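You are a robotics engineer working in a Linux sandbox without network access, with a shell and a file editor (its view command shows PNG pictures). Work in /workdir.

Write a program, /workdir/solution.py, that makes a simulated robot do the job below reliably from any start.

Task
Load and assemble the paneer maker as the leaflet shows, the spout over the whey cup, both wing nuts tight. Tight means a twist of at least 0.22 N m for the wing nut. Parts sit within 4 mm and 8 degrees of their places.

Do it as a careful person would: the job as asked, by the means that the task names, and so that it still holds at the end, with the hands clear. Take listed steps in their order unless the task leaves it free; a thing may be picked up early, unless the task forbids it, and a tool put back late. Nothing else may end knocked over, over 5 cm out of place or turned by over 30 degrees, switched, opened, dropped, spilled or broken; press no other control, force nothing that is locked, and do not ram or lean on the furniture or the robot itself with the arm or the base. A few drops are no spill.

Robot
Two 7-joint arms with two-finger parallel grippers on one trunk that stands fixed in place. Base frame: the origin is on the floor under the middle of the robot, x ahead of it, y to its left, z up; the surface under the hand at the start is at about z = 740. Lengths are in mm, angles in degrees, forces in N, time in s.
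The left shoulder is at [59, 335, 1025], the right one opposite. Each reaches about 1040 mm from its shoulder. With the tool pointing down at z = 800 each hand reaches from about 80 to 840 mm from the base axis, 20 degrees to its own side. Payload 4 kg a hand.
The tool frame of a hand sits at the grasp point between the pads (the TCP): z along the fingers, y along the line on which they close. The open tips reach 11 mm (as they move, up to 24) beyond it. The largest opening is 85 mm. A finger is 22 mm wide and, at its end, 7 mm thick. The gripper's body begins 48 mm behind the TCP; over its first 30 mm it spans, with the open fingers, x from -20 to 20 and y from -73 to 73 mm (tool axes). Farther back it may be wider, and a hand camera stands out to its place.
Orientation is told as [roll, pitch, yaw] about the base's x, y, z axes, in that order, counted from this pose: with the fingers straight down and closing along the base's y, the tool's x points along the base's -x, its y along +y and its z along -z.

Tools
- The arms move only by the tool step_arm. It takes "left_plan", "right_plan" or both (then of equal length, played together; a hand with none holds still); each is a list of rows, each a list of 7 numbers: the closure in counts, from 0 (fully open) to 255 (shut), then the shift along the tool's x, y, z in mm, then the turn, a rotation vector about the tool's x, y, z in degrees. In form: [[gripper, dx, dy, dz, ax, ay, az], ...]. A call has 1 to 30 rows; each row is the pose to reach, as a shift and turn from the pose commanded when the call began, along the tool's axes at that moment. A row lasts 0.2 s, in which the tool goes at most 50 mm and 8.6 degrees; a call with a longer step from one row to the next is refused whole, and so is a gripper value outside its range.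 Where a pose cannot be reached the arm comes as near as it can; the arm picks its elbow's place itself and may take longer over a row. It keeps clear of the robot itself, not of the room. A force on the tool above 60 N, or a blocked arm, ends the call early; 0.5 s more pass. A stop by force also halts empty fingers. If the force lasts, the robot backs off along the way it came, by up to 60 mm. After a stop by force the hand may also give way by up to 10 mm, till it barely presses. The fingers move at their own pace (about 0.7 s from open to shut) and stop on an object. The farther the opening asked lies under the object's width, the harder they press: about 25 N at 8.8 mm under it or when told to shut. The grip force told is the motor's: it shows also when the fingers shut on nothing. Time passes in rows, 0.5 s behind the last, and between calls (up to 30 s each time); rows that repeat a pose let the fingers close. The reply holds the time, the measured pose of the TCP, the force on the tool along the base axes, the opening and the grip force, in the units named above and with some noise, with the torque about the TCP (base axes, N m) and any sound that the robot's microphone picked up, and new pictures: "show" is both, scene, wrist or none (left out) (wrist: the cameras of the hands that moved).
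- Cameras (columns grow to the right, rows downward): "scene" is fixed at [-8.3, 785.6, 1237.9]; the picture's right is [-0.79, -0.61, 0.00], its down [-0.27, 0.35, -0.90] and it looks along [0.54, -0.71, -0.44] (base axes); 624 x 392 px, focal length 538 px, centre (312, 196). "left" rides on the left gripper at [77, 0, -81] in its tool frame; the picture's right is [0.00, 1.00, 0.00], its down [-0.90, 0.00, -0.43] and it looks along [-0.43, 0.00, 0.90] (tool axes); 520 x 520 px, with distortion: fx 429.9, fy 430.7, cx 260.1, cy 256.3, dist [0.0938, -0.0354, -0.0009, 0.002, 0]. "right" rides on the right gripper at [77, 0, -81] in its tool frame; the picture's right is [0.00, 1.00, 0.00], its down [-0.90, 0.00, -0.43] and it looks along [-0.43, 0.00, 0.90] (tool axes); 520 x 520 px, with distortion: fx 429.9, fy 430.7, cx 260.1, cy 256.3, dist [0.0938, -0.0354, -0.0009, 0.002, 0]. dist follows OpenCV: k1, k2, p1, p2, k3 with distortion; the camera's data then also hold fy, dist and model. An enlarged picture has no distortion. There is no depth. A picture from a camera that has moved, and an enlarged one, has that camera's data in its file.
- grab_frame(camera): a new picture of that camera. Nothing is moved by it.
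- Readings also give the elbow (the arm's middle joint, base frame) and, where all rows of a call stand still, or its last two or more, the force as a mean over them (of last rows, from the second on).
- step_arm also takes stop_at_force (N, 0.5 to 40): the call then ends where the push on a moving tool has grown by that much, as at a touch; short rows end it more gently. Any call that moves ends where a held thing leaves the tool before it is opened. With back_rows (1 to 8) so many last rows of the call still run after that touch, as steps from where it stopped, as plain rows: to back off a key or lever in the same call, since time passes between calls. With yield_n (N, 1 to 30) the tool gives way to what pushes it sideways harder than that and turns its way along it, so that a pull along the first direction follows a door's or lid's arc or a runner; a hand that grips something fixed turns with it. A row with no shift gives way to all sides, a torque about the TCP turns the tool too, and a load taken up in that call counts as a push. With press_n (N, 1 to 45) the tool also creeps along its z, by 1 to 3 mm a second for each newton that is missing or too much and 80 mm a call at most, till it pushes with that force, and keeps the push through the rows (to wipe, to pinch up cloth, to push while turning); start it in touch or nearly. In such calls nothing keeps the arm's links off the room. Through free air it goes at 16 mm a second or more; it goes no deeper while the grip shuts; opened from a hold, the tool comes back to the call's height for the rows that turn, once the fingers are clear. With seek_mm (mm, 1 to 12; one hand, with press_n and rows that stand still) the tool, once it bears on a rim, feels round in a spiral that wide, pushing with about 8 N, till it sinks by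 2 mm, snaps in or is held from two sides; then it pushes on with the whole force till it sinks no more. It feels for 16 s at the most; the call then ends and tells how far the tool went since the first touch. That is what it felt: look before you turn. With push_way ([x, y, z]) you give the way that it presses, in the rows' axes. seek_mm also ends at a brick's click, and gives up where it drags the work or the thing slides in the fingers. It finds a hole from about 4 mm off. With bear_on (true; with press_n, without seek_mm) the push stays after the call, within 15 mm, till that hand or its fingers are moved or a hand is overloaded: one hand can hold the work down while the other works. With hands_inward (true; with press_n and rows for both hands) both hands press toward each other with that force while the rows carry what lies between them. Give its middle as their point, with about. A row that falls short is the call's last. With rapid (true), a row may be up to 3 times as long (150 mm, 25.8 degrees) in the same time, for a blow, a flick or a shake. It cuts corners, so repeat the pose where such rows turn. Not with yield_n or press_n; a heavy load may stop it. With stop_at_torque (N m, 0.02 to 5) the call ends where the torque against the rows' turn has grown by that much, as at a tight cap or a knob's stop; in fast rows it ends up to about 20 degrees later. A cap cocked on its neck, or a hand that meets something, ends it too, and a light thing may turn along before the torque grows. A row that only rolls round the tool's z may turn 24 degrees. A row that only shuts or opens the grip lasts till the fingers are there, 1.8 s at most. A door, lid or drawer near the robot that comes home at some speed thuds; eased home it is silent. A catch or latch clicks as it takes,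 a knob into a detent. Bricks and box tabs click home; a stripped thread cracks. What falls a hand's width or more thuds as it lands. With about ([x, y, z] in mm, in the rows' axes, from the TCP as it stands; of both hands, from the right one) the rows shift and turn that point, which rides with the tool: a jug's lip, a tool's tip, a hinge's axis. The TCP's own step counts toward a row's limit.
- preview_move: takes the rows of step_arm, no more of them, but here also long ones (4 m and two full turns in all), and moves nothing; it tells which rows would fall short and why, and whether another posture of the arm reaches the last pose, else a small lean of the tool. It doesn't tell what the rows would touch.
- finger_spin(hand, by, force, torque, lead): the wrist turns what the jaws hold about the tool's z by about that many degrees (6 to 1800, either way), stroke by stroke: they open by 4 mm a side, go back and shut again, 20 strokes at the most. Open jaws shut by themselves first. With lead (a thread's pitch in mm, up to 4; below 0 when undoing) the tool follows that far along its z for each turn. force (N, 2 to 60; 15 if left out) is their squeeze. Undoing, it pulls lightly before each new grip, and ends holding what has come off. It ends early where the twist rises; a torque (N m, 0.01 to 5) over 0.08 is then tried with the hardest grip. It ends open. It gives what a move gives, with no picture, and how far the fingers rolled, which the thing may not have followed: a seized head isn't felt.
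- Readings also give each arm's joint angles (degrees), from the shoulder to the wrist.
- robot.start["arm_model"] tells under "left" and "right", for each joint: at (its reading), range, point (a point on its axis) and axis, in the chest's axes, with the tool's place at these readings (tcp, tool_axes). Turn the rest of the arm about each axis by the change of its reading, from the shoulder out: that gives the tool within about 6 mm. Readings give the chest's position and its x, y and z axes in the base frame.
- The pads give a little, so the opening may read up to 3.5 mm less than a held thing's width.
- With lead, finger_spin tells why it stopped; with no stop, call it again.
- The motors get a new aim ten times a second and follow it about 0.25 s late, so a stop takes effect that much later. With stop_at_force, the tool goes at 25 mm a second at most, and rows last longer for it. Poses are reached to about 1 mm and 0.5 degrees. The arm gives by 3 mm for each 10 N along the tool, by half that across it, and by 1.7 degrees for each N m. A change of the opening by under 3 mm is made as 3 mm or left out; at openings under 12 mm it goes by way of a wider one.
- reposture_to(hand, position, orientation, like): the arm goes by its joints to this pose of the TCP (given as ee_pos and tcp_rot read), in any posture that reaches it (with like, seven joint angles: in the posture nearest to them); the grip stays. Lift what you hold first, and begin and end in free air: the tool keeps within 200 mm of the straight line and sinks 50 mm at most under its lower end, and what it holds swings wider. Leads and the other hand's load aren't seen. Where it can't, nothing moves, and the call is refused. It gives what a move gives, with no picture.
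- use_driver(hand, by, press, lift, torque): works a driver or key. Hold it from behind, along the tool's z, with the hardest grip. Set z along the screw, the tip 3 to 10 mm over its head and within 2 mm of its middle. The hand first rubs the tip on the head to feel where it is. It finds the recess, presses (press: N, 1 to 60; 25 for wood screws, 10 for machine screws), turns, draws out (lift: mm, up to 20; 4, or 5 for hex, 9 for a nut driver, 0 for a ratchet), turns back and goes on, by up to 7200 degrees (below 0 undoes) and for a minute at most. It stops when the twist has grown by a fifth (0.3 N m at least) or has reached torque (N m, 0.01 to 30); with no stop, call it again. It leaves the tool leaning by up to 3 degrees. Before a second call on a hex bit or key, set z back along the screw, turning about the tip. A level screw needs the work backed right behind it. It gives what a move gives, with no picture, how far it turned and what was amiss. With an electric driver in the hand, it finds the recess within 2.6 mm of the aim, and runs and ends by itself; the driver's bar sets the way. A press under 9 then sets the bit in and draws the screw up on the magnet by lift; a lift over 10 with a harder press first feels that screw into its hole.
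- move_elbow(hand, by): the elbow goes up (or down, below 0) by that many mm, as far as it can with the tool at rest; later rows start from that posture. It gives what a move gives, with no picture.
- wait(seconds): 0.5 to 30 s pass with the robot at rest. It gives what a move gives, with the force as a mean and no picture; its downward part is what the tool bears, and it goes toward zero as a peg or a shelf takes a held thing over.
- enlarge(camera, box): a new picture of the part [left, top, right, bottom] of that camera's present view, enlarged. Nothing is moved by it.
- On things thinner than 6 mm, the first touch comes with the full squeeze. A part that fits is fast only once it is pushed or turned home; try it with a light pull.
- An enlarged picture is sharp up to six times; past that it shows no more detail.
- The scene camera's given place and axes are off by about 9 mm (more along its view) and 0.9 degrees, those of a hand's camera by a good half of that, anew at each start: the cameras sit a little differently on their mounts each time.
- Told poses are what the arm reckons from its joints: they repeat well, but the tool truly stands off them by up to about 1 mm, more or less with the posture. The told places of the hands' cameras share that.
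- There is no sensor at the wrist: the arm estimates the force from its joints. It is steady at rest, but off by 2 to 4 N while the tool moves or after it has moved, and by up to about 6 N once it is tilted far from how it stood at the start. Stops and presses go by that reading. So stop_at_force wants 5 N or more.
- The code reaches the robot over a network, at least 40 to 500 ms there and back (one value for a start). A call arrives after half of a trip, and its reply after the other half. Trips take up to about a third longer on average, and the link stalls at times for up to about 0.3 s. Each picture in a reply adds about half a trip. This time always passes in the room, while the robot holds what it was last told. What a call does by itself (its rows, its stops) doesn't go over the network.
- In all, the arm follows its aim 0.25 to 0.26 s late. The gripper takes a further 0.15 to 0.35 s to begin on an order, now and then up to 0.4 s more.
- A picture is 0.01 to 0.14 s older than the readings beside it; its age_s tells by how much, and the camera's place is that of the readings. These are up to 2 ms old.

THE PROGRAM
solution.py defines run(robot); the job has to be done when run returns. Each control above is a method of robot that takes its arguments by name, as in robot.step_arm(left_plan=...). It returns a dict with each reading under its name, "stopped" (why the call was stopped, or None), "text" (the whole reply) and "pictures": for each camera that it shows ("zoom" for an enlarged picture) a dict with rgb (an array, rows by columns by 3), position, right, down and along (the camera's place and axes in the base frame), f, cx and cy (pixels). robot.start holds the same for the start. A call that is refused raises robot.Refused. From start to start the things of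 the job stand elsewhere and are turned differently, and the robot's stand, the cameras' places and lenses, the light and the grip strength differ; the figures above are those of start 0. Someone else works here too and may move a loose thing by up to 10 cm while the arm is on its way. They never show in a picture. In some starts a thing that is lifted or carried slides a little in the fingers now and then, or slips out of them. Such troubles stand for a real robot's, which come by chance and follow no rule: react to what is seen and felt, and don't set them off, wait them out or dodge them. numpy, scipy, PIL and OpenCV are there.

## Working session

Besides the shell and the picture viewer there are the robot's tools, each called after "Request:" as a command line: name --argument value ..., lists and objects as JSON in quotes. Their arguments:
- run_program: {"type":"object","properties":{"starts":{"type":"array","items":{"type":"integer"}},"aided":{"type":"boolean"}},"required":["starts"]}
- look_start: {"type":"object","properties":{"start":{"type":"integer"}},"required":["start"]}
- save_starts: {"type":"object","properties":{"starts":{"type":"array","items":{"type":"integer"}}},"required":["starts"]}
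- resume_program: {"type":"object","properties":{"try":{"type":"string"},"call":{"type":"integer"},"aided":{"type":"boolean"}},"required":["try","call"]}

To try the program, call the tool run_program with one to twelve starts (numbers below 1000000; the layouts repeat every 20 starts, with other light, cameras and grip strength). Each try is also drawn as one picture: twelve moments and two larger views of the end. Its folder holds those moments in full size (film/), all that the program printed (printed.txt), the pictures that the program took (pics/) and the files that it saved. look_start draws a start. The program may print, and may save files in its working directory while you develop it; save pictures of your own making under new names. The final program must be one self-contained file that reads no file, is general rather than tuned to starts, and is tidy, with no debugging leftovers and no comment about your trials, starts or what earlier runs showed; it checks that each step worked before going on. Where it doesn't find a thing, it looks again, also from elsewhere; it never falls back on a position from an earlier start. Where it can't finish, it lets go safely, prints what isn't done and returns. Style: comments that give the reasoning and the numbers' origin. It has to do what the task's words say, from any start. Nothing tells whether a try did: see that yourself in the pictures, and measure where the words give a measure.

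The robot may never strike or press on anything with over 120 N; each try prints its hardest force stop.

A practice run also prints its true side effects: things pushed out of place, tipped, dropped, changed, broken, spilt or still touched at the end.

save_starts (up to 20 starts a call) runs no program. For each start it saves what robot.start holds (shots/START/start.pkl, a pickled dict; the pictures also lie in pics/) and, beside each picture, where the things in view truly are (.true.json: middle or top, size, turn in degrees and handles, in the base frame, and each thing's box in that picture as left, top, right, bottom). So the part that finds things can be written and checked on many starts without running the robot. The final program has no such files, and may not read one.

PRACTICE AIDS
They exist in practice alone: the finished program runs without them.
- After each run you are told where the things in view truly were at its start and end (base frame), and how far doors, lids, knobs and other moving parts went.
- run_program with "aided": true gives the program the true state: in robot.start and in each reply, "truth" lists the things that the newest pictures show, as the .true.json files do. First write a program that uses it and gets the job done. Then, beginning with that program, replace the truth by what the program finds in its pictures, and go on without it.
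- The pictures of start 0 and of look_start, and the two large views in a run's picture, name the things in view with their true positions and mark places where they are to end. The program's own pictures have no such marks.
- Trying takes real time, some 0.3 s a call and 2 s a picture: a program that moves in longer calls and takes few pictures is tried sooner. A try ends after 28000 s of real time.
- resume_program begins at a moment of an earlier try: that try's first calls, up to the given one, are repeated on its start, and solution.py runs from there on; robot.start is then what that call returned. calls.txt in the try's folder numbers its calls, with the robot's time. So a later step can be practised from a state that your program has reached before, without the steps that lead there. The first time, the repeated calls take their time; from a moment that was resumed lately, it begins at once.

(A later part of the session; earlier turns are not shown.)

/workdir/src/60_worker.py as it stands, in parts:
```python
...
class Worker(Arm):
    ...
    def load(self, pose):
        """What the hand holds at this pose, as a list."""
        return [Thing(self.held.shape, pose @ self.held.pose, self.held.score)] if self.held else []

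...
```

View /workdir/runs/074_start480/film.png

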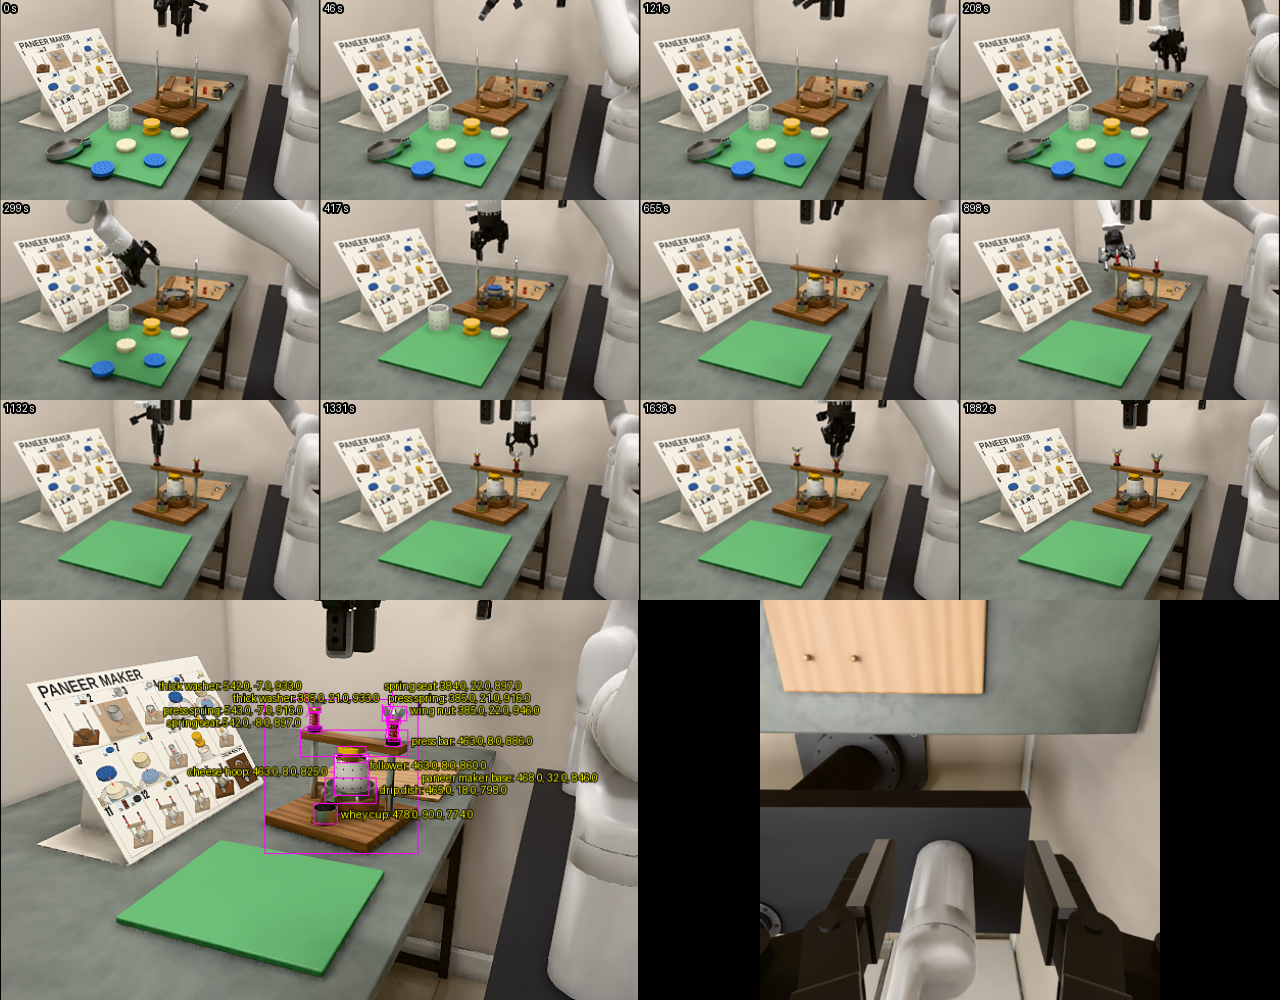

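```bash
cd /workdir && python - <<'E'
import cv2,glob,os,numpy as np
R=sorted(glob.glob('runs/074_start*'));ims=[]
for r in R:
    f=sorted(glob.glob(r+'/film/*.png'))[-1];i=cv2.imread(f);i=cv2.resize(i,(520,327),interpolation=cv2.INTER_AREA)
    cv2.putText(i,r[-3:],(4,22),0,.7,(0,0,255),2);ims.append(i)
cv2.imwrite('tmp/ends.png',np.vstack([np.hstack(ims[i:i+3]) for i in range(0,12,3)]))
# last close-up of each nut: the last picture of each run of near-identical camera places
import json
ims=[]
for r in R:
    F=sorted(glob.glob(r+'/pics/*_zoom.png'),key=lambda f:int(os.path.basename(f).split('_')[0]))
    P=np.array([json.load(open(f[:-3]+'json'))['position'] for f in F])
    groups=[];start=0
    for k in range(1,len(F)+1):
        if k==len(F) or np.linalg.norm(P[k]-P[k-1])>35:
            if k-start>=8: groups.append(k-1)
            start=k
    for k in groups[-2:]:
        i=cv2.resize(cv2.imread(F[k]),(195,195),interpolation=cv2.INTER_AREA);cv2.putText(i,r[-3:],(4,16),0,.5,(0,255,255),1);ims.append(i)
print(len(ims))
ims+=[0*ims[0]]*(-len(ims)%8)
cv2.imwrite('tmp/nuts.png',np.vstack([np.hstack(ims[i:i+8]) for i in range(0,len(ims),8)]))
E
```

```text
24
```

View /workdir/tmp/ends.png

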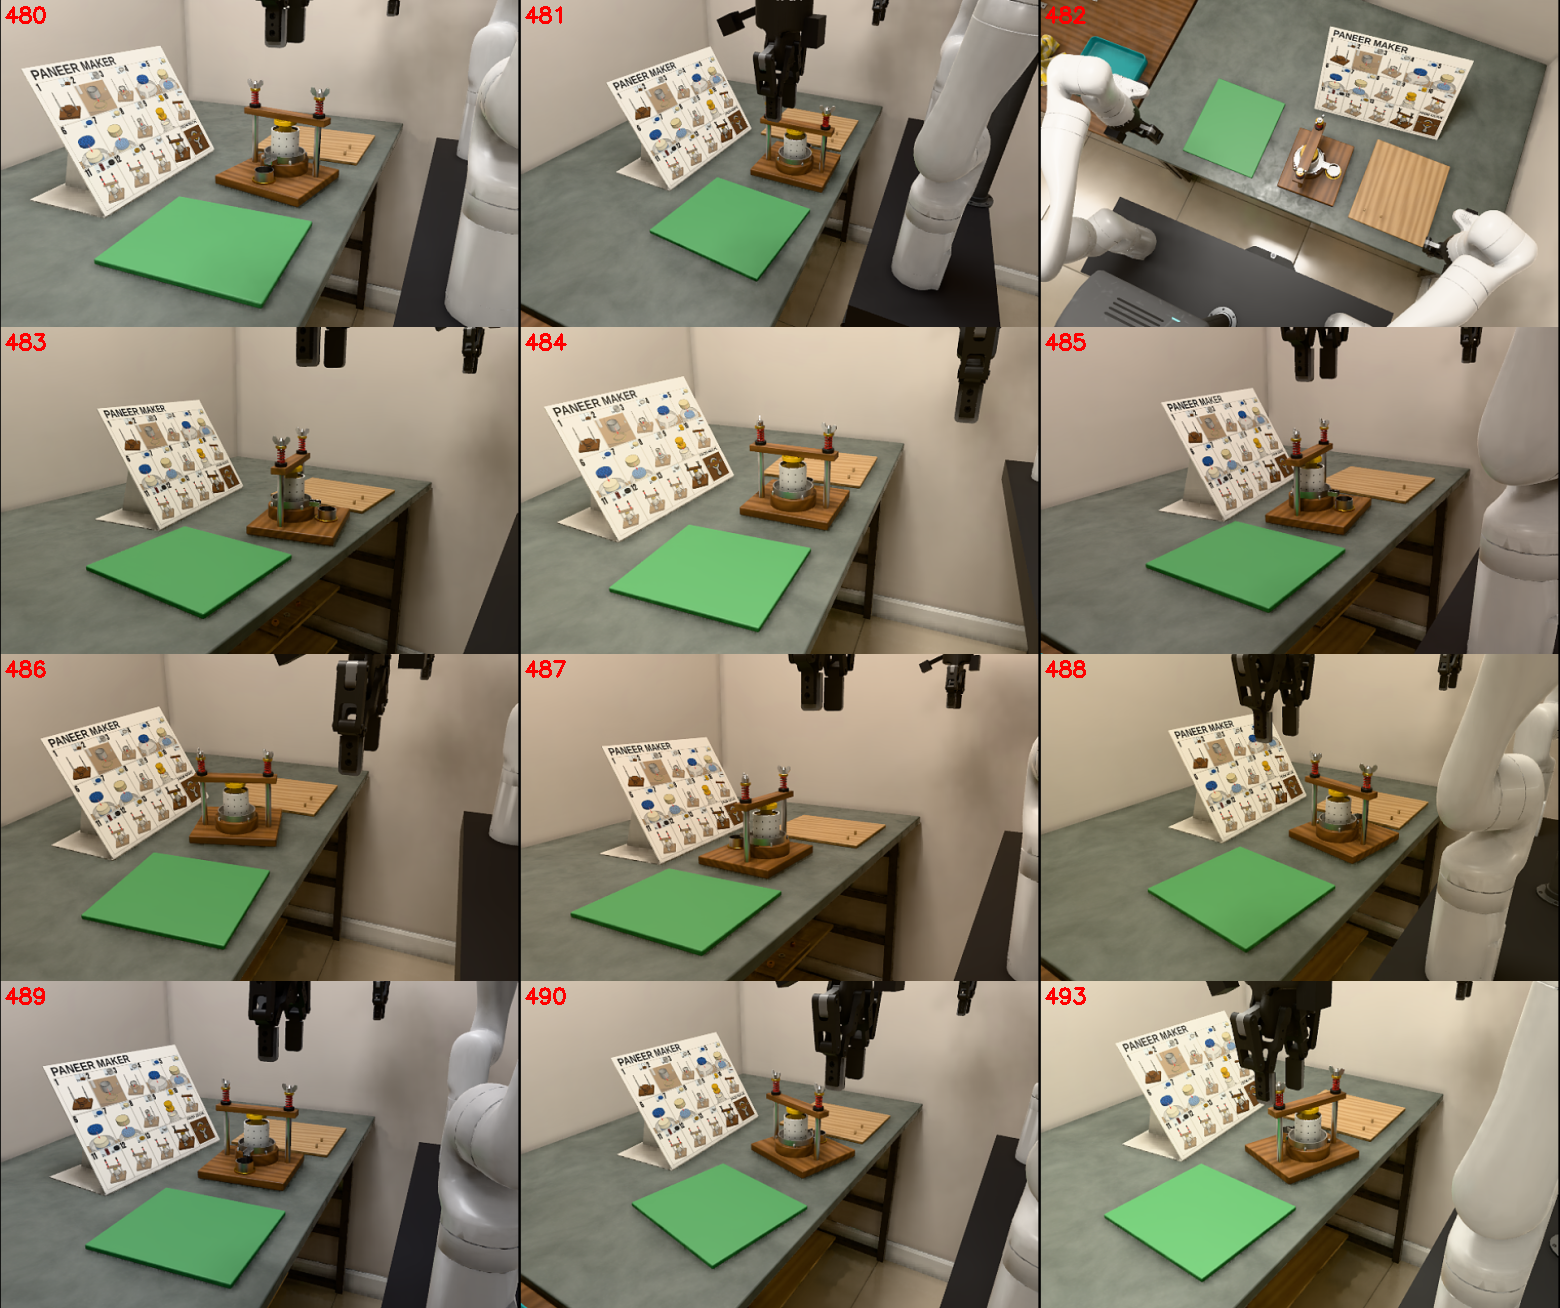

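View /workdir/tmp/nuts.png

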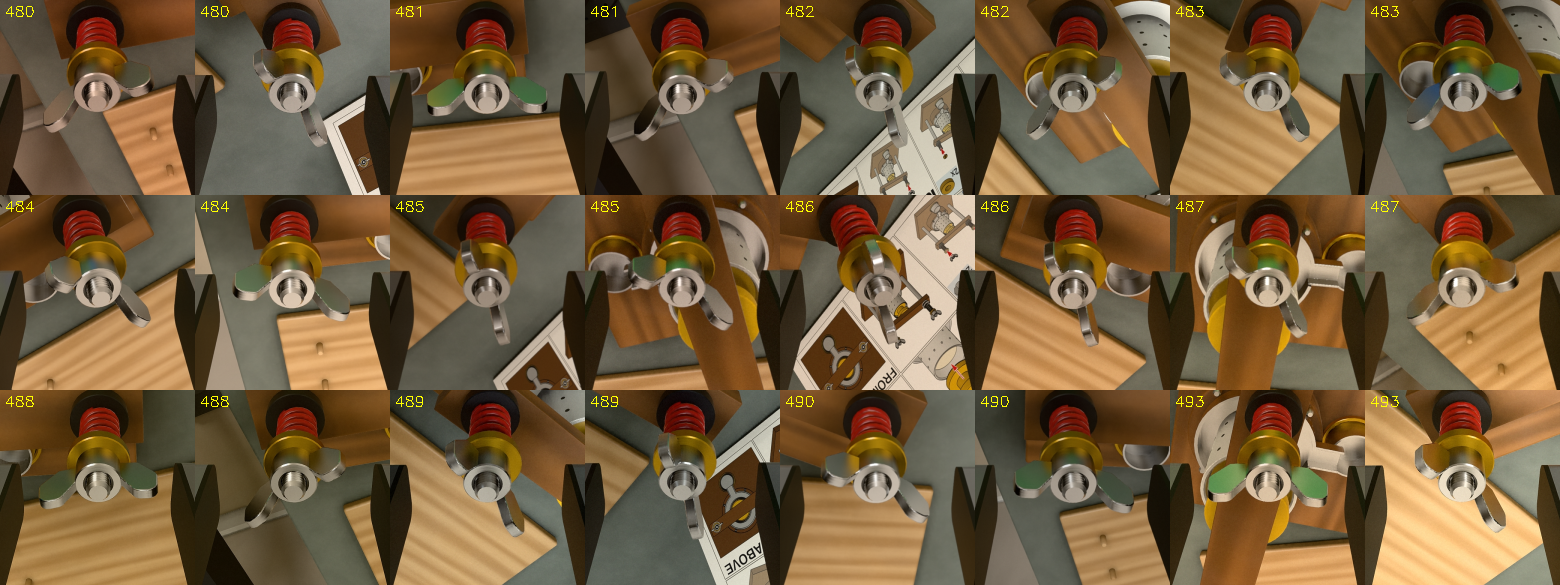

